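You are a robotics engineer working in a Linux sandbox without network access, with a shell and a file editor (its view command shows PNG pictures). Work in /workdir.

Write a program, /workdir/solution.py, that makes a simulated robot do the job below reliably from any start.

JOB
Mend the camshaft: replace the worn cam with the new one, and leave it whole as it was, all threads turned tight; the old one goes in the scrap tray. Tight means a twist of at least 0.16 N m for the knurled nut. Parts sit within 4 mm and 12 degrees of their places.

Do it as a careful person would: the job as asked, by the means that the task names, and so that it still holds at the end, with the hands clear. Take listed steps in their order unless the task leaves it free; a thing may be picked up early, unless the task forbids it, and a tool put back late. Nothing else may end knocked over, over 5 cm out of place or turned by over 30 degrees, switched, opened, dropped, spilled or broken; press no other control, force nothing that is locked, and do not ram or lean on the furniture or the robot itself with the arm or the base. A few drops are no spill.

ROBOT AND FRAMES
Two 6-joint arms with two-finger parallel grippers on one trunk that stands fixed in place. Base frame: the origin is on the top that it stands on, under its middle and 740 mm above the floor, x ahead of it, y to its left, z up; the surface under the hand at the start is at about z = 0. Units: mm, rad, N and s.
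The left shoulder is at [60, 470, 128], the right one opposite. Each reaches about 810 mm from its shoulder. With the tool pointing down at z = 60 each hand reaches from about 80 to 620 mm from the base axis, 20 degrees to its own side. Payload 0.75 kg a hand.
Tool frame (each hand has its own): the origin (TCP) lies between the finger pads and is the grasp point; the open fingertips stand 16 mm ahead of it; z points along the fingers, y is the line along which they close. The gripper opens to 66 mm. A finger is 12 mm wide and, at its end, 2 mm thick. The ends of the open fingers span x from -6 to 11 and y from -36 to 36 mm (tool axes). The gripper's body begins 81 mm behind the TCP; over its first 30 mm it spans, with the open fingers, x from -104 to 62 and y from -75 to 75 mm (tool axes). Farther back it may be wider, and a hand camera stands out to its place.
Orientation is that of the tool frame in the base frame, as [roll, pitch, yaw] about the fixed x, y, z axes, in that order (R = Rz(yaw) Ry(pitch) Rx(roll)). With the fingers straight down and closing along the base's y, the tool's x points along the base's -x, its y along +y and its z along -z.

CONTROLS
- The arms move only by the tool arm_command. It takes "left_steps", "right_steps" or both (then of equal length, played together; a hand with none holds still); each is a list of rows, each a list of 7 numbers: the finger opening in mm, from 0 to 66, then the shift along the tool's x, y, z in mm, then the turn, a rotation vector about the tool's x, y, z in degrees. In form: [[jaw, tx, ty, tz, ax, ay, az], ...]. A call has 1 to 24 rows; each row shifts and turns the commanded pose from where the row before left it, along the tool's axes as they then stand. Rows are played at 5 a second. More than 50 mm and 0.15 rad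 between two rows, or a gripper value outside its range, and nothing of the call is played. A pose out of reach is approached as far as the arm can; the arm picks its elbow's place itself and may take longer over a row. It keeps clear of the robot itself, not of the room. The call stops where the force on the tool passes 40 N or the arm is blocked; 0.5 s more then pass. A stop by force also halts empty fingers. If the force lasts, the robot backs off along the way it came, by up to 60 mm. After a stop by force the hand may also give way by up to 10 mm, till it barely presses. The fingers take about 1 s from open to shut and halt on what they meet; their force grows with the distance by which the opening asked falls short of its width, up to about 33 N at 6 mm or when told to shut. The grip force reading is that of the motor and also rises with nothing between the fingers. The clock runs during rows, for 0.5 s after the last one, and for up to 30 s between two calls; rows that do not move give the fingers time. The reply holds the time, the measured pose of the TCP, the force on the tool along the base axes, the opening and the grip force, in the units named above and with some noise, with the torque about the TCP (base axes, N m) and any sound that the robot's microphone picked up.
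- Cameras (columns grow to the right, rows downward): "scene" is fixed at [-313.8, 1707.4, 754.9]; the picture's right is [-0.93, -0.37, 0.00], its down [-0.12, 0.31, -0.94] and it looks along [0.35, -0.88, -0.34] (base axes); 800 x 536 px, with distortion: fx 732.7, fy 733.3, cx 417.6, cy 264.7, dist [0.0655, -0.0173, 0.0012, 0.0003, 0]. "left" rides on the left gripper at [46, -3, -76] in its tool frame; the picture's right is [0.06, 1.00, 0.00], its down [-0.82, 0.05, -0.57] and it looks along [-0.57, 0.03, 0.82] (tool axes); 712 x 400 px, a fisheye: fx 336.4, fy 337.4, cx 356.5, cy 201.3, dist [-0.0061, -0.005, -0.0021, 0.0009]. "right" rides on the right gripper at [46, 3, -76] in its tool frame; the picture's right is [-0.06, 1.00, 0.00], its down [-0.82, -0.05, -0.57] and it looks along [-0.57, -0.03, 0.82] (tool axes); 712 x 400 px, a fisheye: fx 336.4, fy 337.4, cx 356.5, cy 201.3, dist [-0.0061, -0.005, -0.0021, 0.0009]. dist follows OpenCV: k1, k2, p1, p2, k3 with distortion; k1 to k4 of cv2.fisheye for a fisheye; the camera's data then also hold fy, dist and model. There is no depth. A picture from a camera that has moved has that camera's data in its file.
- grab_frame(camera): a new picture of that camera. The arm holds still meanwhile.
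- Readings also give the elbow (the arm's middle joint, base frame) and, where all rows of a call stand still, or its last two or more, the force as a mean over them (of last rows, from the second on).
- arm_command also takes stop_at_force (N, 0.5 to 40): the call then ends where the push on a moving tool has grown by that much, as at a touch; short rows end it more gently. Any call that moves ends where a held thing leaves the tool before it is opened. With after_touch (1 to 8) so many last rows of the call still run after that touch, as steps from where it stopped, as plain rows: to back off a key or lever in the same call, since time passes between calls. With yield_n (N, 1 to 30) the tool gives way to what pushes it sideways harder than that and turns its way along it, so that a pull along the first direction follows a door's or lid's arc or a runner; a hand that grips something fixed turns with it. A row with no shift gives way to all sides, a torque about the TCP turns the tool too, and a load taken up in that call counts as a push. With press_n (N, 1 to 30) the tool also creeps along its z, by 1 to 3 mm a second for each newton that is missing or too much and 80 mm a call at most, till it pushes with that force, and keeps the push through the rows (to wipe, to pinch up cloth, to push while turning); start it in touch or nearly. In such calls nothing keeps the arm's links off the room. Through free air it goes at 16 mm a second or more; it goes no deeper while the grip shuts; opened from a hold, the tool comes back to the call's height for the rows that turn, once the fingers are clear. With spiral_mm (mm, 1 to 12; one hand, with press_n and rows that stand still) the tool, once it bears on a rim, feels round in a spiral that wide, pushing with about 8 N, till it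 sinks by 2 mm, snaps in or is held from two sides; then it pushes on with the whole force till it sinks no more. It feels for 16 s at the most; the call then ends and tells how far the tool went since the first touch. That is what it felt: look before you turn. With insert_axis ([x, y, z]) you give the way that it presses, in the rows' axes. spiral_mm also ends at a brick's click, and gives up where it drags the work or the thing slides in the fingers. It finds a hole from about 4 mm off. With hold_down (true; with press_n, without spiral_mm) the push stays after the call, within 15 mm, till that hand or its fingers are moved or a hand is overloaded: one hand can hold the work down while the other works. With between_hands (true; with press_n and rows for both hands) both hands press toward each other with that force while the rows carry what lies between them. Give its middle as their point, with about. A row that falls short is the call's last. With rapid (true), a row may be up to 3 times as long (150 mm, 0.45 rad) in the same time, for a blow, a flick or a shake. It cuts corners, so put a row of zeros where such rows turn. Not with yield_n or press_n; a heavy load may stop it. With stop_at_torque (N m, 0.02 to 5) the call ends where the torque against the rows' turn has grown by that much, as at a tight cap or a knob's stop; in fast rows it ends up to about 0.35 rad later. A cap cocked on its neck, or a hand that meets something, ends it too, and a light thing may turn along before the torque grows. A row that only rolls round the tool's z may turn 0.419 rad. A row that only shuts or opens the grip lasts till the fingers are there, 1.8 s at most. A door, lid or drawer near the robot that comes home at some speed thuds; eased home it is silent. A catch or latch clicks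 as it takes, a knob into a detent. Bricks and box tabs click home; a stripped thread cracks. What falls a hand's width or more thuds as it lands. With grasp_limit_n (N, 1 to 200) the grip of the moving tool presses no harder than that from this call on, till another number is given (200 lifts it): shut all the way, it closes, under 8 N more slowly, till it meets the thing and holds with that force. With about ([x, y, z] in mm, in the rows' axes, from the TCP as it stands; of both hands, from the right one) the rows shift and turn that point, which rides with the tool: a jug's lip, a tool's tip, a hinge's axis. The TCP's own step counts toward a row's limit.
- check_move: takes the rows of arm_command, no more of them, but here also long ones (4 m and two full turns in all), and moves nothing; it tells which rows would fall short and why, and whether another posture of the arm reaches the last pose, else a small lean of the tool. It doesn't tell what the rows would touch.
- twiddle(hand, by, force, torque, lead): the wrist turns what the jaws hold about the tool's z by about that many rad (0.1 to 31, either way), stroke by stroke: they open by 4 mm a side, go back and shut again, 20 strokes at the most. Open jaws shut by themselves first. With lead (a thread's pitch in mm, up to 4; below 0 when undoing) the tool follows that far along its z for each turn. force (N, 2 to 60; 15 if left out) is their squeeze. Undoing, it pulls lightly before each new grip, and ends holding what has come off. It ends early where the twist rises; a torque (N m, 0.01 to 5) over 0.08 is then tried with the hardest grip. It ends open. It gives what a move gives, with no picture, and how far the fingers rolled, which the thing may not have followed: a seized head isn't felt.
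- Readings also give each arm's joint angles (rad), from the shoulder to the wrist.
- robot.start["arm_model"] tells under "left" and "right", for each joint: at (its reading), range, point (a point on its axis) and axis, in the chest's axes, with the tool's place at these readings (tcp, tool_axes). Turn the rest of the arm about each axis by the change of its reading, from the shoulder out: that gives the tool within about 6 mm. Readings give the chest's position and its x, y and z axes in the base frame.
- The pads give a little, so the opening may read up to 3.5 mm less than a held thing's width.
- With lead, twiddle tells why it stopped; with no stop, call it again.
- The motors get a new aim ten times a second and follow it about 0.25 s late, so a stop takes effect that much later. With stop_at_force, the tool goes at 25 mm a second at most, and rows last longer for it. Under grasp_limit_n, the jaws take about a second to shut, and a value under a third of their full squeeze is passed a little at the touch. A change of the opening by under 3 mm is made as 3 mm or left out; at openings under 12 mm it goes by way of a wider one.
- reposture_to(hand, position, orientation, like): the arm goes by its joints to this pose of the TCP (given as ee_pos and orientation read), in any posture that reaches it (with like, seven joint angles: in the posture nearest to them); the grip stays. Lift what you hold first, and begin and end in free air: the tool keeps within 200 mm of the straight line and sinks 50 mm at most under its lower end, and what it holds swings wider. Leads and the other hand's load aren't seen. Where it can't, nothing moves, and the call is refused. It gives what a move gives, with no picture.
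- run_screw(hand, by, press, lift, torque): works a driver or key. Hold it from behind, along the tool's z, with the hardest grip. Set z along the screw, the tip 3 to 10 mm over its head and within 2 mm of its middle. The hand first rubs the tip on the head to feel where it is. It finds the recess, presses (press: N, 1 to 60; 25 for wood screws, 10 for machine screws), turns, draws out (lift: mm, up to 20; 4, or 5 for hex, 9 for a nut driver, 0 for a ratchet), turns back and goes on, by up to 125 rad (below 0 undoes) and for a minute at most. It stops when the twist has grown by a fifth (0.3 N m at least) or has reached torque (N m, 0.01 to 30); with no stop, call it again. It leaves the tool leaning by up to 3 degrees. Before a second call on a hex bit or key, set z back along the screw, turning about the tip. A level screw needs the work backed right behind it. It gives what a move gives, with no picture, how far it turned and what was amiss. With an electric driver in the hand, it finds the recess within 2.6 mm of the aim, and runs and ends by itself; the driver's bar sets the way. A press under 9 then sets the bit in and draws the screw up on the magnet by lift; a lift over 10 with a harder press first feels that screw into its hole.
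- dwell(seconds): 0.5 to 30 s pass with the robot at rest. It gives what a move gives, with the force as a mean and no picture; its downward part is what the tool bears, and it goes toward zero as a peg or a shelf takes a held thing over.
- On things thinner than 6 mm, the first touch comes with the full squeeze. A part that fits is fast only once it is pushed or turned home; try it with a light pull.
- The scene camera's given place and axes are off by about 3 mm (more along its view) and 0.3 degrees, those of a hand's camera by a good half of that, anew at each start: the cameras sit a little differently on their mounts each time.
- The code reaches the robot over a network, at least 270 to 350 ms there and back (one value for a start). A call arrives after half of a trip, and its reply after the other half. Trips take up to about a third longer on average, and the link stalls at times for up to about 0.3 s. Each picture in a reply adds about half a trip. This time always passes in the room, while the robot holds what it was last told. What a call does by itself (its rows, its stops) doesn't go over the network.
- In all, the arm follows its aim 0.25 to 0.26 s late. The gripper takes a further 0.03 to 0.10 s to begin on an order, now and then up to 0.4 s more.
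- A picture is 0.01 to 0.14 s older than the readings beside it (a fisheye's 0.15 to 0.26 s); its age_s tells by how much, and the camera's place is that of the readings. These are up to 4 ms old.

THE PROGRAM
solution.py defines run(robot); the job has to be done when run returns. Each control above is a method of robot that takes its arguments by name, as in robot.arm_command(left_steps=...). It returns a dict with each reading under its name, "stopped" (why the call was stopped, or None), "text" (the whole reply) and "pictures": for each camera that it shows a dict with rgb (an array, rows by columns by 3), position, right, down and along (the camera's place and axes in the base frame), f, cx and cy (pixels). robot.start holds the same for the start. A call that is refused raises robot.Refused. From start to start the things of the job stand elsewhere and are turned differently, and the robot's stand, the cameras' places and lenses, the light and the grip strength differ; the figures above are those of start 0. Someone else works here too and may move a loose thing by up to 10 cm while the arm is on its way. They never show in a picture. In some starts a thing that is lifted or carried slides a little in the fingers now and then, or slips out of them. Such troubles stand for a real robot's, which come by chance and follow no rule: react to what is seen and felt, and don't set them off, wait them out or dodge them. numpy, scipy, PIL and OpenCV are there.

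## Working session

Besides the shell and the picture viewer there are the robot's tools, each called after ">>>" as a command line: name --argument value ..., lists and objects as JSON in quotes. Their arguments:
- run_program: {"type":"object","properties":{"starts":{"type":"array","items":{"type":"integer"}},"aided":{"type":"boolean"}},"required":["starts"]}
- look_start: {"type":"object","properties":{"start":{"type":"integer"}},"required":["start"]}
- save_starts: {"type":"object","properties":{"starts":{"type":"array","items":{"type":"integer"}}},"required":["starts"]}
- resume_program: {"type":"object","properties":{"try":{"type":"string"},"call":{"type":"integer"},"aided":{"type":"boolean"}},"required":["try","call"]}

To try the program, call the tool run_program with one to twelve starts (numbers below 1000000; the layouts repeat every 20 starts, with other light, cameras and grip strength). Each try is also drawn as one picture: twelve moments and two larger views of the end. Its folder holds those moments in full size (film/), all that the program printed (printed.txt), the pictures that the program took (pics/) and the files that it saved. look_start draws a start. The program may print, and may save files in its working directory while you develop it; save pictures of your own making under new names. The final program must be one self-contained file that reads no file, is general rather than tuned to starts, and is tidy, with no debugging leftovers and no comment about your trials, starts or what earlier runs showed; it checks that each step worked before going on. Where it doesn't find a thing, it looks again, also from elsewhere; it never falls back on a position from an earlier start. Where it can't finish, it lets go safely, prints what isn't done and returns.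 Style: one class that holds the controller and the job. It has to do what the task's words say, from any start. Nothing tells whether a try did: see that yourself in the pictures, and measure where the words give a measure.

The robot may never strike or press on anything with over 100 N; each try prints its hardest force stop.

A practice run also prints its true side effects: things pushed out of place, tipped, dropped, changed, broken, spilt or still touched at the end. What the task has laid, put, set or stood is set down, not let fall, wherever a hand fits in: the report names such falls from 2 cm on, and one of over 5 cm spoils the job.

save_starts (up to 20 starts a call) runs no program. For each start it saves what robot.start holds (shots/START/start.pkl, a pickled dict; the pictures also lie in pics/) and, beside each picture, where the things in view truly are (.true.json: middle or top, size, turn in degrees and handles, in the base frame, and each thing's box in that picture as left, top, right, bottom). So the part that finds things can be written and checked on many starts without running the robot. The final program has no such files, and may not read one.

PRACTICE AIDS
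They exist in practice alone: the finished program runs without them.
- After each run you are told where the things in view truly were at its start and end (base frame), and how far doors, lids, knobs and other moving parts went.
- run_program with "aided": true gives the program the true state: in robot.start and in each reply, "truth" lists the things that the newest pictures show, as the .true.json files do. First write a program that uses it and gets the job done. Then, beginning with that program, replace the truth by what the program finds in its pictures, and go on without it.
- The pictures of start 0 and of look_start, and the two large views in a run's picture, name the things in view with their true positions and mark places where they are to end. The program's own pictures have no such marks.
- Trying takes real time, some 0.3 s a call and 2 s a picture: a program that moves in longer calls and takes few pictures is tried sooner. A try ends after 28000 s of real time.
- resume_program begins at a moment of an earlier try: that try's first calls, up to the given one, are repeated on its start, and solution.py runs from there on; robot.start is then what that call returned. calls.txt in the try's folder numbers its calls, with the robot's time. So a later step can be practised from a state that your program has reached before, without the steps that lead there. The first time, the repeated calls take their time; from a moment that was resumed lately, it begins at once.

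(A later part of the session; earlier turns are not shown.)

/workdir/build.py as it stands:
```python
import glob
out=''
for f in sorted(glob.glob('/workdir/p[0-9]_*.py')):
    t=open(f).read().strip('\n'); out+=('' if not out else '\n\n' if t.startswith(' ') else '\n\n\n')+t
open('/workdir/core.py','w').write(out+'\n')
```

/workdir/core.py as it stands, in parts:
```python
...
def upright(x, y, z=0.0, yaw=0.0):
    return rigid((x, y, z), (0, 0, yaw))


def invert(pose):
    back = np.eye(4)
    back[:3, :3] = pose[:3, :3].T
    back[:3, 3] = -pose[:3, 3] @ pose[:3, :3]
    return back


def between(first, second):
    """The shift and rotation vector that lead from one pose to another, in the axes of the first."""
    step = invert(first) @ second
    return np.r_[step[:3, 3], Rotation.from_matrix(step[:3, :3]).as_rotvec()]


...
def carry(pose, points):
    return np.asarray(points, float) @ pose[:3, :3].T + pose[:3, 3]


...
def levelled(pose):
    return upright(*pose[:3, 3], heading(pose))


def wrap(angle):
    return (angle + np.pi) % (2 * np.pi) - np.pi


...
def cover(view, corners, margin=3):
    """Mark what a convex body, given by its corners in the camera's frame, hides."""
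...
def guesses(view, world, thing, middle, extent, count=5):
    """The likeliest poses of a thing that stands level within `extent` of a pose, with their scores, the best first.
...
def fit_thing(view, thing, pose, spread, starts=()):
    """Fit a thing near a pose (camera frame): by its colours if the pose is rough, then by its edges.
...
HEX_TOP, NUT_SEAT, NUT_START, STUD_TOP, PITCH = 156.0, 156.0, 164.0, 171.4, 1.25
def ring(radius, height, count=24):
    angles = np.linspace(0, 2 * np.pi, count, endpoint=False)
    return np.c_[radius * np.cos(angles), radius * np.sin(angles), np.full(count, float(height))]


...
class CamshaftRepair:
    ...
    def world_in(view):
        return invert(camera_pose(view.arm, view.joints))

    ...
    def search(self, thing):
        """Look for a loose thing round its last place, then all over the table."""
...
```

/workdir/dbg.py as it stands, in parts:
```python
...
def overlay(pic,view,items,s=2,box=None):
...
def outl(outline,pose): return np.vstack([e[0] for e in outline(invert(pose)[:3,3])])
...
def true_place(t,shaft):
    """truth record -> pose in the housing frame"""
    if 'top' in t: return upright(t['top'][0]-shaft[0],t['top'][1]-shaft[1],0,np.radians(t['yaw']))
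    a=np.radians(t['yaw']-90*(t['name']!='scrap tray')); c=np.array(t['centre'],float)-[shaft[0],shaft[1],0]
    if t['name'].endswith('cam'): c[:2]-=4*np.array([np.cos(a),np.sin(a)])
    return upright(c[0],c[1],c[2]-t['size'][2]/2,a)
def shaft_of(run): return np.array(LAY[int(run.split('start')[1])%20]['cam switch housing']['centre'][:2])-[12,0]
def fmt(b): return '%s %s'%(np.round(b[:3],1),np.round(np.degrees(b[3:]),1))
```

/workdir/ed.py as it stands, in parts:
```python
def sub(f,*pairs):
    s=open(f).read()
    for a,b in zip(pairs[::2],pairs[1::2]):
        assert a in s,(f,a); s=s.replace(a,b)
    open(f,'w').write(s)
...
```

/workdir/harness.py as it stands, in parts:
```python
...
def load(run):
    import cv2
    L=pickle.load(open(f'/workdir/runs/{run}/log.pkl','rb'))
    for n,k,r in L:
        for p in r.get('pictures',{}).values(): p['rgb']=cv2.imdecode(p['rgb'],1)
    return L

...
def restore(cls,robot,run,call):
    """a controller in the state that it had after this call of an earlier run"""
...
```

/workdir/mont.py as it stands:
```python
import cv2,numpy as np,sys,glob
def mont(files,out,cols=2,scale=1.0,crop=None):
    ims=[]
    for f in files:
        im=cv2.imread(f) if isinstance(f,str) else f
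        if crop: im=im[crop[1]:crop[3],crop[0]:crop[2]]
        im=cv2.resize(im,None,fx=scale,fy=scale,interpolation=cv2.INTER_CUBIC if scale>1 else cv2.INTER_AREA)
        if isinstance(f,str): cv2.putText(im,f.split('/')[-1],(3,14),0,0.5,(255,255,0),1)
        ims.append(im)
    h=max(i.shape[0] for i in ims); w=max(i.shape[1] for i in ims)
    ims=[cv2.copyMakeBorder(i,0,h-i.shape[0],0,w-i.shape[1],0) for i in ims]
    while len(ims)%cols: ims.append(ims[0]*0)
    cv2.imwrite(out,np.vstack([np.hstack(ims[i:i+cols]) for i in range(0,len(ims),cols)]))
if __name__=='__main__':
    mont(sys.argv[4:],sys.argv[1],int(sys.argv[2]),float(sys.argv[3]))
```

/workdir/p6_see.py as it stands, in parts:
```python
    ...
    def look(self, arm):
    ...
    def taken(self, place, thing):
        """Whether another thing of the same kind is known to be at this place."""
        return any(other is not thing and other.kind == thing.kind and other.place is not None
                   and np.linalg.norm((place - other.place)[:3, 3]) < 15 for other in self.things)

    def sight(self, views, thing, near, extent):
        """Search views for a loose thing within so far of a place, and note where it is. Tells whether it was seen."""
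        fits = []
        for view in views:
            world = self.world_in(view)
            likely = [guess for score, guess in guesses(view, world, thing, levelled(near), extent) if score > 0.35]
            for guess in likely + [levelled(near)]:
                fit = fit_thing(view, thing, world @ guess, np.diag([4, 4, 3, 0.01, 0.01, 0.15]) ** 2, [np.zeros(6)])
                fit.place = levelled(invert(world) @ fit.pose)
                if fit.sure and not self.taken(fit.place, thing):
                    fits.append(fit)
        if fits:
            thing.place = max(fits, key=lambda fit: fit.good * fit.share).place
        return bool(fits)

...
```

```bash
cd /workdir; cat rep.py tr.py dbg.py; ls runs/036_start3001
```

```text
import sys,pickle
from harness import load
L=load(sys.argv[1])
for i in range(int(sys.argv[2]),int(sys.argv[3])+1):
    n,k,r=L[i]
    k={a:(('%d rows '%len(b))+str([round(x,1) for x in b[0]]) if a.endswith('steps') else b) for a,b in k.items()}
    print('#',i,n,str(k)[:150]); 
    t=r.get('text','')
    print('   ',' | '.join(l for l in t.split('\n') if not l.startswith(('right','chest','left_elbow','left_orient','left joints allow')))[:int(sys.argv[4]) if len(sys.argv)>4 else 500])
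import sys
from harness import load
L=load(sys.argv[1]); last=None
for m,(n,k,r) in enumerate(L):
    t=[(t['centre'],t['yaw'],t['tilt']) for t in r.get('truth',[]) if sys.argv[2] in t['name'] and 'centre' in t and (len(sys.argv)<4 or t['centre'][2]<int(sys.argv[3]))]
    if t and t!=last or r.get('heard'): print(m,t,r.get('left_width'),r.get('heard') or '',end=' | ')
    last=t or last
from core import *
import core
from mont import mont
np.set_printoptions(precision=2,suppress=True,linewidth=220)
def overlay(pic,view,items,s=2,box=None):
    im=pic['rgb'][...,::-1].copy()
    im[cv2.morphologyEx(view.clear,cv2.MORPH_GRADIENT,np.ones((2,2)))>0]=(255,0,255)
    im=cv2.resize(im,None,fx=s,fy=s,interpolation=cv2.INTER_CUBIC)
    for pose,pts,col in items:
        for u in project(view,carry(pose,pts)):
            if abs(u).max()<3000: cv2.circle(im,tuple(np.round(((u+.5)*s-.5)*16).astype(int)),16,col,-1,cv2.LINE_AA,4)
    if box is not None:
        c=project(view,box[0][:3,3]); x,y=int(np.clip(c[0]-box[1]/2,0,712-box[1])*s),int(np.clip(c[1]-box[2]/2,0,400-box[2])*s); im=im[y:y+int(box[2]*s),x:x+int(box[1]*s)]
    return im
def outl(outline,pose): return np.vstack([e[0] for e in outline(invert(pose)[:3,3])])
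def campose(p): return framed(p['position'],[p['right'],p['down'],p['along']])
class Fake:
    def __init__(s,start): s.start=start

class EndOfLog(Exception): pass
class Replay:
    """plays logged replies back in order"""
    class Refused(Exception): pass
    def __init__(s,L): s.L=L; s.i=0; s.start=L[0][2]
    def __getattr__(s,name):
        def call(**kw):
            s.i+=1
            if s.i>=len(s.L): raise EndOfLog
            assert s.L[s.i][0]==name,(s.i,s.L[s.i][0],name)
            return s.L[s.i][2]
        return call
import pickle
LAY=pickle.load(open('/workdir/layouts.pkl','rb'))
def true_place(t,shaft):
    """truth record -> pose in the housing frame"""
    if 'top' in t: return upright(t['top'][0]-shaft[0],t['top'][1]-shaft[1],0,np.radians(t['yaw']))
    a=np.radians(t['yaw']-90*(t['name']!='scrap tray')); c=np.array(t['centre'],float)-[shaft[0],shaft[1],0]
    if t['name'].endswith('cam'): c[:2]-=4*np.array([np.cos(a),np.sin(a)])
    return upright(c[0],c[1],c[2]-t['size'][2]/2,a)
def shaft_of(run): return np.array(LAY[int(run.split('start')[1])%20]['cam switch housing']['centre'][:2])-[12,0]
def fmt(b): return '%s %s'%(np.round(b[:3],1),np.round(np.degrees(b[3:]),1))
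calls.txt
film
film.png
log.pkl
out.txt
pics
printed.txt
solution.py
states.pkl
```

```bash
cd /workdir; cat t12.py; cat t11.py | head -40; cat ed.py; du -sh runs
```

```text
import glob,re,sys
from dbg import *
from harness import load,restore
for run in sys.argv[1:]:
    L=load(run); txt=open(f'runs/{run}/out.txt').read(); s=''
    class R: start=L[0][2]
    for mm in re.finditer(r'#(\d+) \S+ +put_on (\w+) cam',txt):
        m=int(mm.group(1))
        while L[m][0]!='grab_frame': m+=1
        j=restore(CamshaftRepair,R,run,m-1); j.robot=Record(grab_frame=lambda camera:L[m][2]); v=j.look(j.left); loosen(j.left,0.04)
        f=fit_thing(v,j.housing,*expect(j.left,v.joints)); s+=' %s %d/%.2f %s'%(mm.group(2),f.good,f.share,np.round(f.step[:3],1))
    print(run[9:],s)
from t6 import *
import pickle
from multiprocessing import Pool
def job(a):
    run,name=a; rng=np.random.default_rng(0); out=[]
    get={'nut':lambda j:j.nut,'spacer':lambda j:j.upper_parts[1],'yellow':lambda j:j.upper_parts[0]}[name]
    seen={}
    for m,j,v,p,t,c in views_of(run,name,0,900,lambda t:0<t['centre'][2]<30,270):
        key=(tuple(t['centre']),t['tilt']); seen[key]=seen.get(key,0)+1
        if seen[key]>4: continue
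        part=get(j); w=j.world_in(v); eye=invert(w)[:3,3]
        px=project(v,carry(w,c))
        if not(60<px[0]<650 and 40<px[1]<300): continue
        F=[fit_lie([v],[w],part,l,(*(c[:2]+rng.uniform(-4,4,2)),0)) for l in part.lies]
        out.append((run,m,name,t['tilt'],[(f.good,f.good/max(f.share,1e-3)-f.good,f.colour,f.lie[2,2]) for f in F]))
    return out
import glob
runs=[r.split('/')[1] for r in sorted(glob.glob('runs/03[23]_*/log.pkl')+glob.glob('runs/031_start4[013]/log.pkl')+glob.glob('runs/031_start3[38]/log.pkl')+glob.glob('runs/02[5-9]_*/log.pkl')+glob.glob('runs/030*/log.pkl'))]
def safe(a):
    try: return job(a)
    except Exception as e: print(a,repr(e)[:80]); return []
with Pool(2) as P: R=sum(P.map(safe,[(r,n) for r in runs for n in('nut','spacer','yellow')],1),[])
pickle.dump(R,open('lies.pkl','wb')); print(len(R))
def sub(f,*pairs):
    s=open(f).read()
    for a,b in zip(pairs[::2],pairs[1::2]):
        assert a in s,(f,a); s=s.replace(a,b)
    open(f,'w').write(s)
def between_marks(f,a,b,new):
    s=open(f).read(); i=s.index(a); k=s.index(b,i) if b else len(s); open(f,'w').write(s[:i]+new+s[k:])
3.7G	runs
```

```bash
cd /workdir; python3 - <<'E'
from ed import *
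sub('p6_see.py','''            for guess in likely + [levelled(near)]:
                fit = fit_thing(view, thing, world @ guess, np.diag([4, 4, 3, 0.01, 0.01, 0.15]) ** 2, [np.zeros(6)])
                fit.place = levelled(invert(world) @ fit.pose)
                if fit.sure and not self.taken(fit.place, thing):
                    fits.append(fit)''','''            if thing is self.tray:
                likely += [guess @ upright(0, 0, 0, np.pi / 2) for guess in likely]
            for guess in likely + [levelled(near)]:
                fit = fit_thing(view, thing, world @ guess, np.diag([4, 4, 3, 0.01, 0.01, 0.15]) ** 2, [np.zeros(6)])
                fit.place = levelled(invert(world) @ fit.pose)
                if fit.sure and abs(fit.place[2, 3] - near[2, 3]) < 12 and not self.taken(fit.place, thing):
                    fits.append(fit)''')
E
python3 build.py; cat > t13.py <<'E'
import glob,re,sys,pickle
from dbg import *
from harness import load,restore
from multiprocessing import Pool
def job(run):
    L=load(run); S=pickle.load(open(f'runs/{run}/states.pkl','rb')); out=[]; rng=np.random.default_rng(1)
    class R: start=L[0][2]
    for m,(n,k,r) in enumerate(L):
        if n=='grab_frame' and k['camera']=='right' and S[m-1]['arms'][1]['load']=='worn cam':
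            j=restore(CamshaftRepair,R,run,m-1); j.robot=Record(grab_frame=lambda camera:L[m][2]); v=j.look(j.right)
            t=[t for t in r.get('truth',[]) if t['name']=='scrap tray']
            if not t: continue
            tp=true_place(t[0],shaft_of(run)); s='%s #%d'%(run,m)
            for off in (0,70,70):
                a=rng.uniform(0,6.3); near=upright(tp[0,3]+off*np.cos(a),tp[1,3]+off*np.sin(a)); j.tray.place=None
                if j.sight([v],j.tray,near,140):
                    b=between(tp,j.tray.place); s+=' | %s %.0f'%(np.round(b[:3]),np.degrees(wrap(2*b[5])/2))
                else: s+=' | none'
            out.append(s)
    return out
runs=[r.split('/')[1] for r in sorted(glob.glob('runs/03[456]_*/log.pkl'))]
with Pool(2) as P:
    for o in P.imap(job,runs): print('\n'.join(o))
E
time python3 t13.py
```

```text
034_start146 #216 | [ 4.  0. -5.] -0 | [ 3. -0. -3.] -0 | [ 3. -0. -3.] -0
034_start247 #174 | [ 4. -3. -0.] -2 | [ 4. -3. -0.] -2 | [ 4. -2. -2.] -2
034_start27 #171 | none | none | [ 2. -0. -3.] -1
034_start348 #170 | [ 1.  1. -2.] -1 | [ 1.  1. -1.] -1 | [ 1.  1. -1.] -1
034_start39 #175 | [ 0. -2.  0.] 1 | [ 0. -1. -1.] 0 | [ 0. -2. -1.] 0
034_start40 #173 | [ 2.  5. -6.] 0 | [ 2.  5. -7.] 0 | [ 2.  5. -7.] 0
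034_start449 #166 | [ 1.  0. -1.] -0 | [ 1.  8. -3.] 0 | [ 2.  8. -7.] 0
034_start550 #167 | [ 2. -3.  1.] -0 | [ 0. -4.  4.] -0 | [ 2. -4.  1.] -0
034_start651 #169 | [ 3.  2. -5.] -0 | [ 3.  2. -5.] -0 | [ 3.  1. -3.] -0
034_start752 #168 | [ 3.  0. -1.] 0 | [ 3.  0. -1.] 0 | [ 3.  0. -1.] 0
034_start853 #163 | [ 3. -2. -5.] -0 | [ 2. -1. -3.] 0 | [ 2. -0. -2.] 0

035_start1055 #171 | [ 3.  2. -3.] -0 | [ 3.  3. -4.] -0 | [ 3.  2. -3.] -0
035_start1156 #171 | [ 2.  1. -1.] -0 | [ 2.  2. -1.] -0 | [ 1. -0.  2.] -0
035_start1257 #173 | [ 3.  4. -3.] 0 | [ 3.  3. -3.] 1 | [ 3.  3. -3.] 1
035_start1358 #170 | [3. 4. 3.] 0 | [3. 4. 3.] 0 | [3. 4. 3.] 0
035_start1459 #174 | [ 2.  5. -5.] 1 | [ 3.  4. -2.] 0 | [ 3.  5. -4.] 0
035_start1560 #167 | [ 1.  2. -4.] -1 | [ 1.  3. -5.] -1 | [ 1.  1. -2.] -1
035_start1661 #176 | [ 4. -4. -1.] -1 | [ 4. -3. -2.] -1 | [ 4. -4. -2.] -1
035_start1762 #169 | [ 1.  5. -4.] 1 | none | none
035_start1863 #177 | [-0. -1. -1.] -0 | [-1. -1.  1.] -0 | [ 0. -1. -1.] -0
035_start1964 #171 | [ 3. 11. -3.] 1 | [ 3. 11. -3.] 1 | [ 3. 11. -4.] 1
035_start2065 #181 | [ 4.  4. -6.] -1 | [ 4.  4. -6.] -1 | [ 4.  4. -6.] -1
035_start39 #197 | [ 1.  3. -1.] 0 | [ 1.  4. -4.] 0 | [ 1.  3. -2.] 0
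036_start1459 #198 | none | none | none
036_start3001 #193 | [ 3.  5. -7.] 0 | [ 3.  5. -6.] 0 | [ 3.  5. -6.] 0
036_start3005 #210 | [ 3.  3. -3.] -1 | [ 3.  3. -3.] -1 | [ 3.  3. -2.] -1
036_start3013 #221 | none | none | none
036_start3013 #223 | [ 2. -4. -4.] -1 | [ 2. -3. -3.] -1 | [ 1. -5. -5.] -1
real	0m34.517s
user	1m2.776s
sys	0m1.197s
```

```bash
cd /workdir; mkdir -p old/c5; cp p[0-9]_*.py old/c5/; python3 - <<'E'
import pickle
L=pickle.load(open('layouts.pkl','rb'))
for k in sorted(L)[:20]:
    print(k,[(n[:12],t.get('yaw')) for n,t in L[k].items() if 'cam' in n and 'chart' not in n])
print(L[0].keys())
E
cat > t14.py <<'E'
import glob,re,sys,pickle
from dbg import *
from harness import load,restore
from multiprocessing import Pool
def job(run):
    L=load(run); txt=open(f'runs/{run}/out.txt').read(); s=run
    class R: start=L[0][2]
    for mm in re.finditer(r'#(\d+) \S+ +take_off (\w+ cam)',txt):
        m=int(mm.group(1))
        while L[m][0]!='grab_frame': m+=1
        j=restore(CamshaftRepair,R,run,m); j.robot=Record(grab_frame=lambda camera:L[m][2]); v=j.look(j.left)
        part=next(t for t in j.things if getattr(t,'name',0)==mm.group(2)); seat=part.seat
        ok=j.sight([v],part,upright(0,0,seat[2,3]),0)
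        s+=' | %s %s'%(mm.group(2)[:3],fmt(between(seat,part.place)[[0,1,2,5]]) if ok else None)
    mm=re.search(r'#(\d+) \S+ +mount new cam',txt)
    if mm:
        m=int(mm.group(1))
        while L[m][0]!='grab_frame': m-=1
        j=restore(CamshaftRepair,R,run,m); j.robot=Record(grab_frame=lambda camera:L[m][2]); v=j.look(j.right); p=j.worn.place
        s+=' || tray %s'%(fmt(between(p,j.worn.place)[[0,1,2,5]]) if j.sight([v],j.worn,p,30) else None)
    return s
runs=[r.split('/')[1] for r in sorted(glob.glob('runs/03[3456]_*/log.pkl'))]
with Pool(2) as P:
    for o in P.imap(job,runs): print(o)
E
time python3 t14.py
```

```text
0 [('blue cam', -90.0), ('cam spacer', -90.0), ('white cam', 150.0), ('new cam', 144.0), ('green cam', -150.0), ('yellow cam', -30.0), ('worn cam', 30.0), ('cam switch h', -90.0)]
1 [('blue cam', -90.0), ('cam spacer', -90.0), ('white cam', 150.0), ('new cam', -77.0), ('green cam', -150.0), ('yellow cam', -30.0), ('worn cam', 30.0), ('cam switch h', -90.0)]
2 [('blue cam', -90.0), ('cam spacer', -90.0), ('white cam', 150.0), ('new cam', 70.0), ('green cam', -150.0), ('yellow cam', -30.0), ('worn cam', 30.0), ('cam switch h', -90.0)]
3 [('blue cam', -90.0), ('cam spacer', -90.0), ('white cam', 150.0), ('new cam', -105.0), ('green cam', -150.0), ('yellow cam', -30.0), ('worn cam', 30.0), ('cam switch h', -90.0)]
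4 [('blue cam', -90.0), ('cam spacer', -90.0), ('white cam', 150.0), ('new cam', -8.0), ('green cam', -150.0), ('yellow cam', -30.0), ('worn cam', 30.0), ('cam switch h', -90.0)]
5 [('blue cam', -90.0), ('cam spacer', -90.0), ('white cam', 150.0), ('new cam', -7.0), ('green cam', -150.0), ('yellow cam', -30.0), ('worn cam', 30.0), ('cam switch h', -90.0)]
6 [('blue cam', -90.0), ('cam spacer', -90.0), ('white cam', 150.0), ('new cam', -67.0), ('green cam', -150.0), ('yellow cam', -30.0), ('worn cam', 30.0), ('cam switch h', -90.0)]
7 [('blue cam', -90.0), ('cam spacer', -90.0), ('white cam', 150.0), ('new cam', -90.0), ('green cam', -150.0), ('yellow cam', -30.0), ('worn cam', 30.0), ('cam switch h', -90.0)]
8 [('blue cam', -90.0), ('white cam', 150.0), ('new cam', 80.0), ('green cam', -150.0), ('cam spacer', -90.0), ('yellow cam', -30.0), ('worn cam', 30.0), ('cam switch h', -90.0)]
9 [('blue cam', -90.0), ('cam spacer', -90.0), ('white cam', 150.0), ('new cam', 40.0), ('green cam', -150.0), ('yellow cam', -30.0), ('worn cam', 30.0), ('cam switch h', -90.0)]
10 [('blue cam', -90.0), ('cam spacer', -90.0), ('white cam', 150.0), ('new cam', 2.0), ('green cam', -150.0), ('yellow cam', -30.0), ('worn cam', 30.0), ('cam switch h', -90.0)]
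11 [('blue cam', -90.0), ('cam spacer', -90.0), ('white cam', 150.0), ('new cam', -75.0), ('green cam', -150.0), ('yellow cam', -30.0), ('worn cam', 30.0), ('cam switch h', -90.0)]
12 [('blue cam', -90.0), ('cam spacer', -90.0), ('white cam', 150.0), ('new cam', -11.0), ('green cam', -150.0), ('yellow cam', -30.0), ('worn cam', 30.0), ('cam switch h', -90.0)]
13 [('blue cam', -90.0), ('cam spacer', -90.0), ('white cam', 150.0), ('new cam', 146.0), ('green cam', -150.0), ('yellow cam', -30.0), ('worn cam', 30.0), ('cam switch h', -90.0)]
14 [('blue cam', -90.0), ('white cam', 150.0), ('new cam', -58.0), ('green cam', -150.0), ('yellow cam', -30.0), ('worn cam', 30.0), ('cam switch h', -90.0)]
15 [('blue cam', -90.0), ('cam spacer', -90.0), ('white cam', 150.0), ('new cam', 76.0), ('green cam', -150.0), ('yellow cam', -30.0), ('worn cam', 30.0), ('cam switch h', -90.0)]
16 [('blue cam', -90.0), ('cam spacer', -90.0), ('white cam', 150.0), ('new cam', -81.0), ('green cam', -150.0), ('yellow cam', -30.0), ('worn cam', 30.0), ('cam switch h', -90.0)]
17 [('blue cam', -90.0), ('cam spacer', -90.0), ('white cam', 150.0), ('new cam', 1.0), ('green cam', -150.0), ('yellow cam', -30.0), ('worn cam', 30.0), ('cam switch h', -90.0)]
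18 [('blue cam', -90.0), ('cam spacer', -90.0), ('white cam', 150.0), ('new cam', 25.0), ('green cam', -150.0), ('yellow cam', -30.0), ('worn cam', 30.0), ('cam switch h', -90.0)]
19 [('blue cam', -90.0), ('cam spacer', -90.0), ('white cam', 150.0), ('new cam', -168.0), ('green cam', -150.0), ('yellow cam', -30.0), ('worn cam', 30.0), ('cam switch h', -90.0)]
dict_keys(['blue cam', 'cam spacer', 'white cam', 'new cam', 'green cam', 'yellow cam', 'knurled nut', 'worn cam', 'scrap tray', 'cam switch housing', 'timing chart'])
033_start33 | yel [ 0.2 -0.1  0.1] [0.5]
033_start35 | yel [-0.   0.2 -0.3] [0.7]
033_start38 | yel [-0.3 -0.4 -0.1] [0.3]
033_start45 | yel [-0.1  0.  -0.5] [0.6]
034_start146 | yel [-0.1  0.1 -0.5] [0.7] | gre [ 0.  -0.2 -0.5] [-0.4] | wor [ 0.2 -0.  -0.6] [-0.5] || tray [ 0.3 -1.   0.9] [-0.3]
034_start247 | yel [ 0.1 -0.1 -0.1] [0.7] | gre [ 0.  0. -0.] [-0.4] | wor None || tray [ 0.6  3.8 -3.8] [-2.1]
034_start27 | yel [ 0.2 -0.2 -0. ] [0.7] | gre [ 0.1 -0.  -0.2] [-0.3] | wor [ 0.1  0.3 -1.2] [-1.7] || tray [ 2.2  0.8 -3.8] [-5.7]
034_start348 | yel [ 0.3 -0.2  0.7] [0.3] | gre [0.  0.1 0.1] [-0.2] | wor None || tray [ 2.4 -0.6 -5.3] [-2.1]
034_start39 | yel [-0.3  0.1 -0.3] [0.6] | gre [ 0.3 -0.1 -0.1] [-0.3] | wor [ 0.2 -0.1 -0.5] [-1.] || tray [-0.3 -2.  -4.4] [7.7]
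034_start40 | yel [-0.1 -0.3 -0.1] [0.3] | gre [-0.1 -0.1 -0.3] [-0.5] | wor [-0.   0.1 -0.8] [-1.2] || tray [-1.6  0.1 -1.6] [-0.6]
034_start449 | yel [-0.4  0.2 -0.5] [0.8] | gre [-0.2 -0.2 -0.4] [-0.3] | wor None || tray None
034_start550 | yel [-0.2 -0.1 -0.3] [0.7] | gre [-0.1 -0.2 -0.3] [-0.5] | wor [0.2 0.  0. ] [-0.2] || tray None
034_start651 | yel [ 0.2  0.3 -0.2] [0.7] | gre [-0.5 -0.2 -0.6] [0.] | wor [ 0.6  0.2 -1.3] [-1.6] || tray [ 0.7  3.6 -4.8] [-2.4]
034_start752 | yel [-0.  -0.4 -0.3] [0.4] | gre [-0.3 -0.1 -0.7] [-0.] | wor [ 0.5  0.1 -1.3] [-1.3] || tray [ 2.   0.3 -5. ] [-2.]
034_start853 | yel [-0.  -0.1 -0.5] [0.6] | gre [ 0.1  0.1 -0.3] [-0.5] | wor [ 0.2 -0.2 -0.3] [-0.7] || tray [ 0.6 -0.9  0.1] [1.4]
034_start954
035_start1055 | yel [-0.2 -0.1 -0.5] [0.4] | gre [-0.2 -0.2 -0.6] [-0.5] | wor [ 0.5  0.2 -0.9] [-0.5] || tray [-3.7 -1.7  0.4] [0.4]
035_start1156 | yel [-0.3  0.2 -0.3] [0.6] | gre [-0.2 -0.4 -0.6] [-0.2] | wor None || tray [ 0.6 -1.5 -0.9] [0.1]
035_start1257 | yel [-0.6  0.8 -0.9] [0.7] | gre [-0.1 -0.8 -1. ] [-0.5] | wor [ 0.2  0.6 -1.4] [-1.3] || tray [-0.1  0.2 -0.4] [0.9]
035_start1358 | yel [ 0.  -0.1 -0.7] [0.4] | gre [-0.3 -0.  -0.9] [-0.2] | wor [ 0.4 -0.2 -1.5] [-1.4] || tray [ 0.8  0.6 -0.5] [-0.2]
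035_start1459 | yel [-0.2 -0.  -0.7] [0.3] | gre [-0.1 -0.1 -1. ] [-0.2] | wor None || tray [-0.4  0.9 -4.5] [2.3]
035_start1560 | yel [ 0.1 -0.1  0. ] [0.7] | gre [ 0.2 -0.1 -0.8] [-0.2] | wor [ 0.6  0.  -1.4] [-1.2] || tray [ 0.4  2.7 -5.7] [-3.1]
035_start1661 | yel [ 0.2 -0.2  0.2] [0.6] | gre [ 0.2  0.2 -0.2] [-0.1] | wor [ 0.5 -0.2 -0.7] [-1.5] || tray [ 0.   5.3 -5. ] [-1.1]
035_start1762 | yel [-0.6  0.6 -1. ] [0.6] | gre [-0.4 -0.7 -0.8] [-0.6] | wor [ 0.5  0.5 -0.9] [-0.4] || tray [-0.1  7.4 -5.1] [-3.3]
035_start1863 | yel [ 0.1 -0.   0.2] [0.5] | gre [-0.2 -0.1 -0.1] [0.2] | wor [ 0.4  0.1 -0.9] [-1.2] || tray [ 2.2  2.4 -4.1] [-1.4]
035_start1964 | yel [-0.6 -0.7 -0.6] [-0.2] | gre [-0.2 -0.1 -0.6] [-0.2] | wor [ 0.5  0.2 -1.5] [-1.3] || tray [0.4 0.2 0.1] [0.5]
035_start2065 | yel [ 0.2  0.1 -0.1] [0.6] | gre [-0.3 -0.  -0.4] [-0.2] | wor None || tray None
035_start39 | yel [-0.4 -0.1 -0.3] [0.5] | gre [-0.2 -0.  -0.3] [-0.5] | wor [ 0.5  0.1 -0.5] [-0.2] || tray [ 2.5  0.7 -5.5] [-3.7]
036_start1459 | yel [ 0.   0.  -0.3] [0.5] | gre [-0.5 -0.2 -0.9] [-0.1] | wor None || tray [-0.9 -3.2 -1.8] [0.4]
036_start3001 | yel [-0.1 -0.3  0.1] [0.6] | gre [0.1 0.  0.1] [-0.1] | wor [ 0.5  0.  -0.6] [-0.5] || tray [ 4.4 -3.7 -1.7] [-0.8]
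036_start3005 | yel [ 0.3 -0.2 -0. ] [0.5] | gre [ 0.1  0.1 -0. ] [-0.3] | wor [ 0.1 -0.3 -0.3] [-1.] || tray [ 2.  -5.2 -3.4] [2.8]
036_start3013 | yel [ 0.1 -0.3  0. ] [-0.3] | gre [-0.3  0.1 -0.1] [-0.2] | wor None || tray None
real	0m43.560s
user	1m21.034s
sys	0m1.921s
```

```bash
cd /workdir; cat mont.py; cat > t15.py <<'E'
import glob,re,sys,pickle
from dbg import *
from harness import load,restore
ims=[]
for run in ('034_start247','034_start449','035_start2065'):
    L=load(run); txt=open(f'runs/{run}/out.txt').read()
    class R: start=L[0][2]
    m=int(re.search(r'#(\d+) \S+ +take_off worn cam',txt).group(1))
    while L[m][0]!='grab_frame': m+=1
    j=restore(CamshaftRepair,R,run,m); j.robot=Record(grab_frame=lambda camera:L[m][2]); v=j.look(j.left); P=j.world_in(v)@j.worn.seat
    f=fit_thing(v,j.worn,P,np.diag([4, 4, 3, 0.01, 0.01, 0.15]) ** 2,[np.zeros(6)]); print(f.good,f.share,fmt(f.step))
    ims.append(overlay(L[m][2]['pictures']['left'],v,[(P,outl(j.worn.outline,P),(0,255,0))],3,(P,160,160)))
for run in ('034_start550','034_start449','035_start2065'):
    L=load(run); txt=open(f'runs/{run}/out.txt').read()
    class R: start=L[0][2]
    m=int(re.search(r'#(\d+) \S+ +mount new cam',txt).group(1))
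    while L[m][0]!='grab_frame': m-=1
    j=restore(CamshaftRepair,R,run,m); j.robot=Record(grab_frame=lambda camera:L[m][2]); v=j.look(j.right); P=j.world_in(v)@j.worn.place
    f=fit_thing(v,j.worn,P,np.diag([4, 4, 3, 0.01, 0.01, 0.15]) ** 2,[np.zeros(6)]); print(f.good,f.share,fmt(f.step))
    ims.append(overlay(L[m][2]['pictures']['right'],v,[(P,outl(j.worn.outline,P),(0,255,0))],3,(P,160,160)))
cv2.imwrite('v/worn.png',np.vstack([np.hstack(ims[:3]),np.hstack(ims[3:])]))
E
python3 t15.py
```

```text
import cv2,numpy as np,sys,glob
def mont(files,out,cols=2,scale=1.0,crop=None):
    ims=[]
    for f in files:
        im=cv2.imread(f) if isinstance(f,str) else f
        if crop: im=im[crop[1]:crop[3],crop[0]:crop[2]]
        im=cv2.resize(im,None,fx=scale,fy=scale,interpolation=cv2.INTER_CUBIC if scale>1 else cv2.INTER_AREA)
        if isinstance(f,str): cv2.putText(im,f.split('/')[-1],(3,14),0,0.5,(255,255,0),1)
        ims.append(im)
    h=max(i.shape[0] for i in ims); w=max(i.shape[1] for i in ims)
    ims=[cv2.copyMakeBorder(i,0,h-i.shape[0],0,w-i.shape[1],0) for i in ims]
    while len(ims)%cols: ims.append(ims[0]*0)
    cv2.imwrite(out,np.vstack([np.hstack(ims[i:i+cols]) for i in range(0,len(ims),cols)]))
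if __name__=='__main__':
    mont(sys.argv[4:],sys.argv[1],int(sys.argv[2]),float(sys.argv[3]))
42 0.56 [ 0.1 -0.  -0.8] [-0.1 -0.  -0.7]
45 0.6 [ 0.1  0.3 -1. ] [-0.   0.1 -0.6]
44 0.5866666666666667 [ 0.2 -0.  -0.9] [ 0.   0.1 -1.1]
62 0.5904761904761905 [ 2.9  2.7 -3.3] [ 0.1  0.1 -1.7]
57 0.5428571428571428 [ 0.9  4.4 -2.7] [ 0.   0.  -1.9]
62 0.5904761904761905 [ 0.5  3.7 -4.5] [-0.1 -0.1 -2.4]
```

View /workdir/v/worn.png

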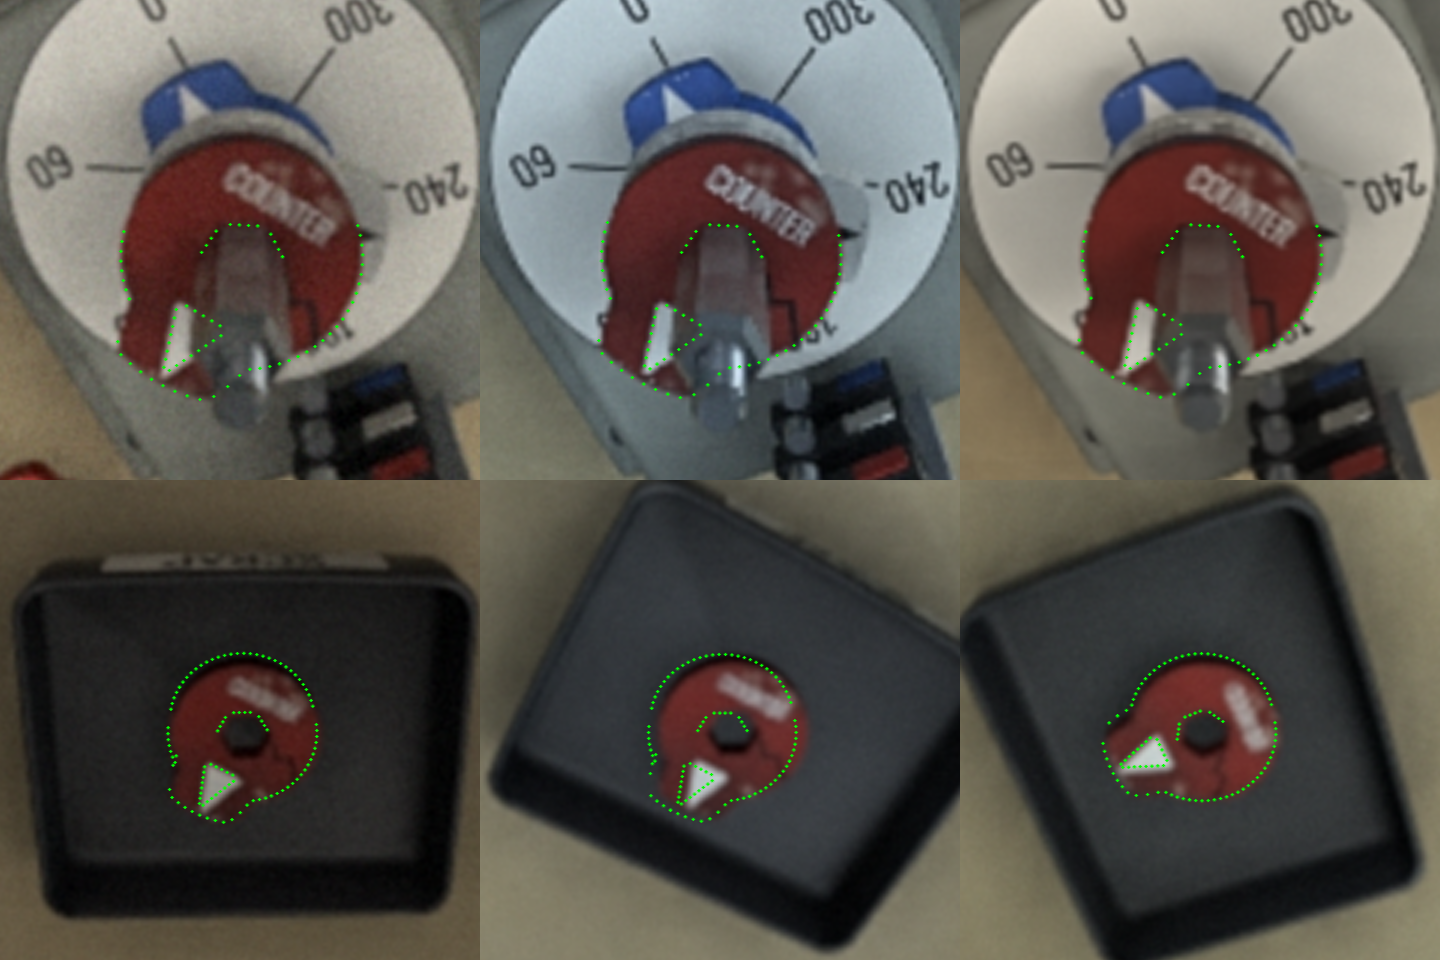

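```bash
cd /workdir; for f in runs/03[56]_*/out.txt; do awk '/check_shaft new cam/{f=1} f&&/sight views new/{printf "%s %s %s | ", $(NF>12?11:11),$12,$13 } /mount lower/{if(f){print ""; exit}}' $f; done; grep -A14 'check_shaft new cam' runs/035_start1156/out.txt
```

```text
-> True fit | 
-> False fit | -> False fit | -> True fit | 
-> True fit | 
-> True fit | 
-> True fit | 
-> True fit | 
-> True fit | 
-> True fit | 
-> True fit | 
-> True fit | 
-> True fit | 
-> True fit | 
-> True fit | 
-> True fit | 
-> True fit | 
#211 442s     check_shaft new cam
#211 442s       face_shaft (-25 0 210.0 0)
#211         travel left (-25 0 210.0 0) -> None [ 0.6 -0.4 -0.5][-0.   0.1  0.1]
#215         sight_housing view -> True  fit 115 0.84 [ 0.2 -0.4  0.1][-0.   0.  -0.2]
#215       sight views new cam (0 0 101.4 -60) 0 -> False  fit 41 0.59 [ 0.3  0.1 -0.4][-0.1 -0.1  1.2]
#215       sight views new cam (0 0 156.0 -60) 0 -> False  fit 13 0.16 [-1.   1.1  0.4][ 0.  -0.1 -1.1]
#215 448s       face_shaft (-21 -14 210.0 34)
#215         travel left (-21 -14 210.0 34) -> None [ 1.4 -0.1  2.4][-0.6 -0.1  0.1]
#217         sight_housing view -> True  fit 95 0.77 [0.2 0.1 0. ][-0.  0. -0.]
#217       sight views new cam (0 0 101.4 -60) 0 -> True  fit 47 0.61 [ 0.3 -0.  -0.8][0.  0.1 3. ](0 -0 100.6 -57)
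#217 451s mount lower spacer
#217 451s   fetch left lower spacer arr
#217     choose_grip left lower spacer arr ->  left tilt 0 True
#217 451s     pick left lower spacer (2 1 17.5 30)
#217       travel left (2 188 97.3 -150) -> None [ 1.   0.4 -1.4][ 0.2 -0.1  0.1]
```

```bash
cd /workdir; cat > t14.py <<'E'
import glob,re,sys,pickle
from dbg import *
from harness import load,restore
from multiprocessing import Pool
def job(run):
    L=load(run); txt=open(f'runs/{run}/out.txt').read(); s=run
    class R: start=L[0][2]
    for mm in re.finditer(r'#(\d+) \S+ +(?:take_off|check_shaft) (\w+ cam)',txt):
        m=int(mm.group(1))
        while L[m][0]!='grab_frame': m+=1
        j=restore(CamshaftRepair,R,run,m); j.robot=Record(grab_frame=lambda camera:L[m][2]); v=j.look(j.left)
        part=next(t for t in j.things if getattr(t,'name',0)==mm.group(2)); seat=part.seat
        F=[]; import core; ft=core.fit_thing
        def g(*a,**k): F.append(ft(*a,**k)); return F[-1]
        core.fit_thing=g
        cover(v,carry(j.world_in(v),[ring(8,seat[2,3]+11),ring(6,STUD_TOP)]),1)
        ok=j.sight([v],part,upright(0,0,seat[2,3]),0); core.fit_thing=ft; f=max(F,key=lambda f:f.good)
        s+=' | %s %s %d/%.2f'%(mm.group(2)[:3],'%.0f'%np.degrees(between(seat,part.place)[5]) if ok else None,f.good,f.share)
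    mm=re.search(r'#(\d+) \S+ +mount new cam',txt)
    if mm:
        m=int(mm.group(1))
        while L[m][0]!='grab_frame': m-=1
        j=restore(CamshaftRepair,R,run,m); j.robot=Record(grab_frame=lambda camera:L[m][2]); v=j.look(j.right); p=j.worn.place
        s+=' || tray %.2f'%guesses(v,j.world_in(v),j.worn,j.tray.place,45,1)[0][0]
    return s
runs=[r.split('/')[1] for r in sorted(glob.glob('runs/03[456]_*/log.pkl'))]
with Pool(2) as P:
    for o in P.imap(job,runs): print(o)
E
time python3 t14.py
```

```text
034_start146 | yel 1 65/0.94 | gre -0 56/0.97 | wor -1 40/0.87 | new 1 39/0.78 | gre -1 51/0.89 | yel 0 60/0.90 || tray 0.80
034_start247 | yel 1 61/0.90 | gre -0 52/0.90 | wor -1 34/0.76 | new 2 46/0.92 | gre -1 52/0.93 | yel 0 59/0.89 || tray 0.80
034_start27 | yel 1 61/0.91 | gre -0 54/0.93 | wor -2 36/0.80 | new 1 38/0.78 | gre -0 45/0.80 | yel 0 60/0.91 || tray 0.77
034_start348 | yel 0 61/0.90 | gre -0 54/0.93 | wor -1 32/0.71 | new 2 39/0.78 | gre -1 51/0.91 | yel 1 60/0.91 || tray 0.80
034_start39 | yel 1 61/0.91 | gre -0 54/0.95 | wor -1 38/0.88 | new 1 47/0.94 || tray 0.79
034_start40 | yel 0 64/0.94 | gre -0 58/1.00 | wor -1 37/0.88 | new 1 41/0.82 | gre -1 52/0.93 | yel 0 61/0.92 || tray 0.79
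034_start449 | yel 1 61/0.91 | gre -0 56/0.97 | wor -1 38/0.88 | new 2 45/0.90 | gre -1 53/0.93 | yel 1 61/0.92 || tray 0.76
034_start550 | yel 1 58/0.85 | gre -1 57/0.98 | wor -1 37/0.82 | new 1 48/0.98 | gre -1 54/0.95 | yel 0 63/0.95 || tray 0.81
034_start651 | yel 1 58/0.85 | gre -0 49/0.84 | wor -2 35/0.80 | new 2 46/0.90 | gre 2 47/0.84 | yel 0 58/0.88 || tray 0.82
034_start752 | yel 0 61/0.90 | gre -0 57/1.00 | wor -1 37/0.84 | new 1 42/0.84 | gre 0 47/0.87 | yel 0 57/0.86 || tray 0.77
034_start853 | yel 1 65/0.96 | gre -0 57/0.98 | wor -1 37/0.82 | new 1 47/0.94 | gre -1 52/0.93 | yel 0 61/0.92 || tray 0.78
034_start954
035_start1055 | yel 0 64/0.96 | gre -0 57/0.98 | wor -0 39/0.89 | new 1 47/0.94 | gre -1 50/0.89 | yel 0 60/0.91 || tray 0.82
035_start1156 | yel 1 61/0.90 | gre -0 53/0.91 | wor -1 35/0.78 | new 2 35/0.70 | gre -1 50/0.89 | yel 0 58/0.88 || tray 0.82
035_start1257 | yel 1 64/0.94 | gre -0 57/0.98 | wor -1 35/0.83 | new 1 40/0.80 | gre -1 53/0.95 | yel 1 58/0.88 || tray 0.76
035_start1358 | yel 0 61/0.90 | gre -0 56/0.97 | wor -2 36/0.80 | new 1 36/0.72 | gre -0 48/0.89 | yel 1 58/0.88 || tray 0.77
035_start1459 | yel 0 64/0.94 | gre -0 55/0.95 | wor -1 34/0.76 || tray 0.82
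035_start1560 | yel 1 65/0.96 | gre -0 57/0.98 | wor -1 37/0.84 | new 1 40/0.82 | gre -1 51/0.91 | yel 0 60/0.91 || tray 0.80
035_start1661 | yel 1 63/0.93 | gre -0 59/0.98 | wor -2 38/0.83 | new 2 41/0.82 | gre -0 48/0.86 | yel 1 61/0.92 || tray 0.80
035_start1762 | yel 1 62/0.91 | gre -1 57/1.00 | wor -0 35/0.80 | new 2 45/0.90 | gre -0 50/0.89 | yel 1 59/0.89 || tray 0.78
035_start1863 | yel 0 62/0.91 | gre 0 53/0.91 | wor -1 37/0.84 | new 1 39/0.78 | gre -1 51/0.91 | yel 1 58/0.88 || tray 0.81
035_start1964 | yel -0 63/0.93 | gre -0 50/0.86 | wor -1 36/0.82 | new 2 44/0.88 | gre -0 48/0.87 | yel 1 60/0.91 || tray 0.83
035_start2065 | yel 1 63/0.93 | gre -0 54/0.93 | wor -1 34/0.76 | new 1 44/0.90 | gre -1 48/0.86 | yel 1 61/0.94 || tray 0.76
035_start39 | yel 0 65/0.96 | gre -1 58/1.00 | wor -1 38/0.88 | new 1 47/0.94 | gre -0 52/0.95 | yel 1 61/0.92 || tray 0.78
036_start1459 | yel 0 62/0.91 | gre 0 52/0.90 | wor -2 34/0.76 | new 1 39/0.78 | gre -1 47/0.84 | yel 0 57/0.86 || tray 0.80
036_start3001 | yel 1 64/0.94 | gre -0 56/0.97 | wor -1 36/0.84 | new 2 47/0.96 | gre -1 50/0.88 | yel 0 59/0.89 || tray 0.80
036_start3005 | yel 0 64/0.94 | gre -0 55/0.96 | wor -1 37/0.82 | new 1 44/0.90 | gre -1 49/0.88 | yel 0 59/0.89 || tray 0.82
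036_start3013 | yel -0 61/0.90 | gre -0 53/0.91 | wor -2 36/0.80 | new 1 38/0.78 | gre -1 51/0.91 | yel -0 59/0.89 || tray 0.78
real	1m6.729s
user	2m4.502s
sys	0m2.669s
```

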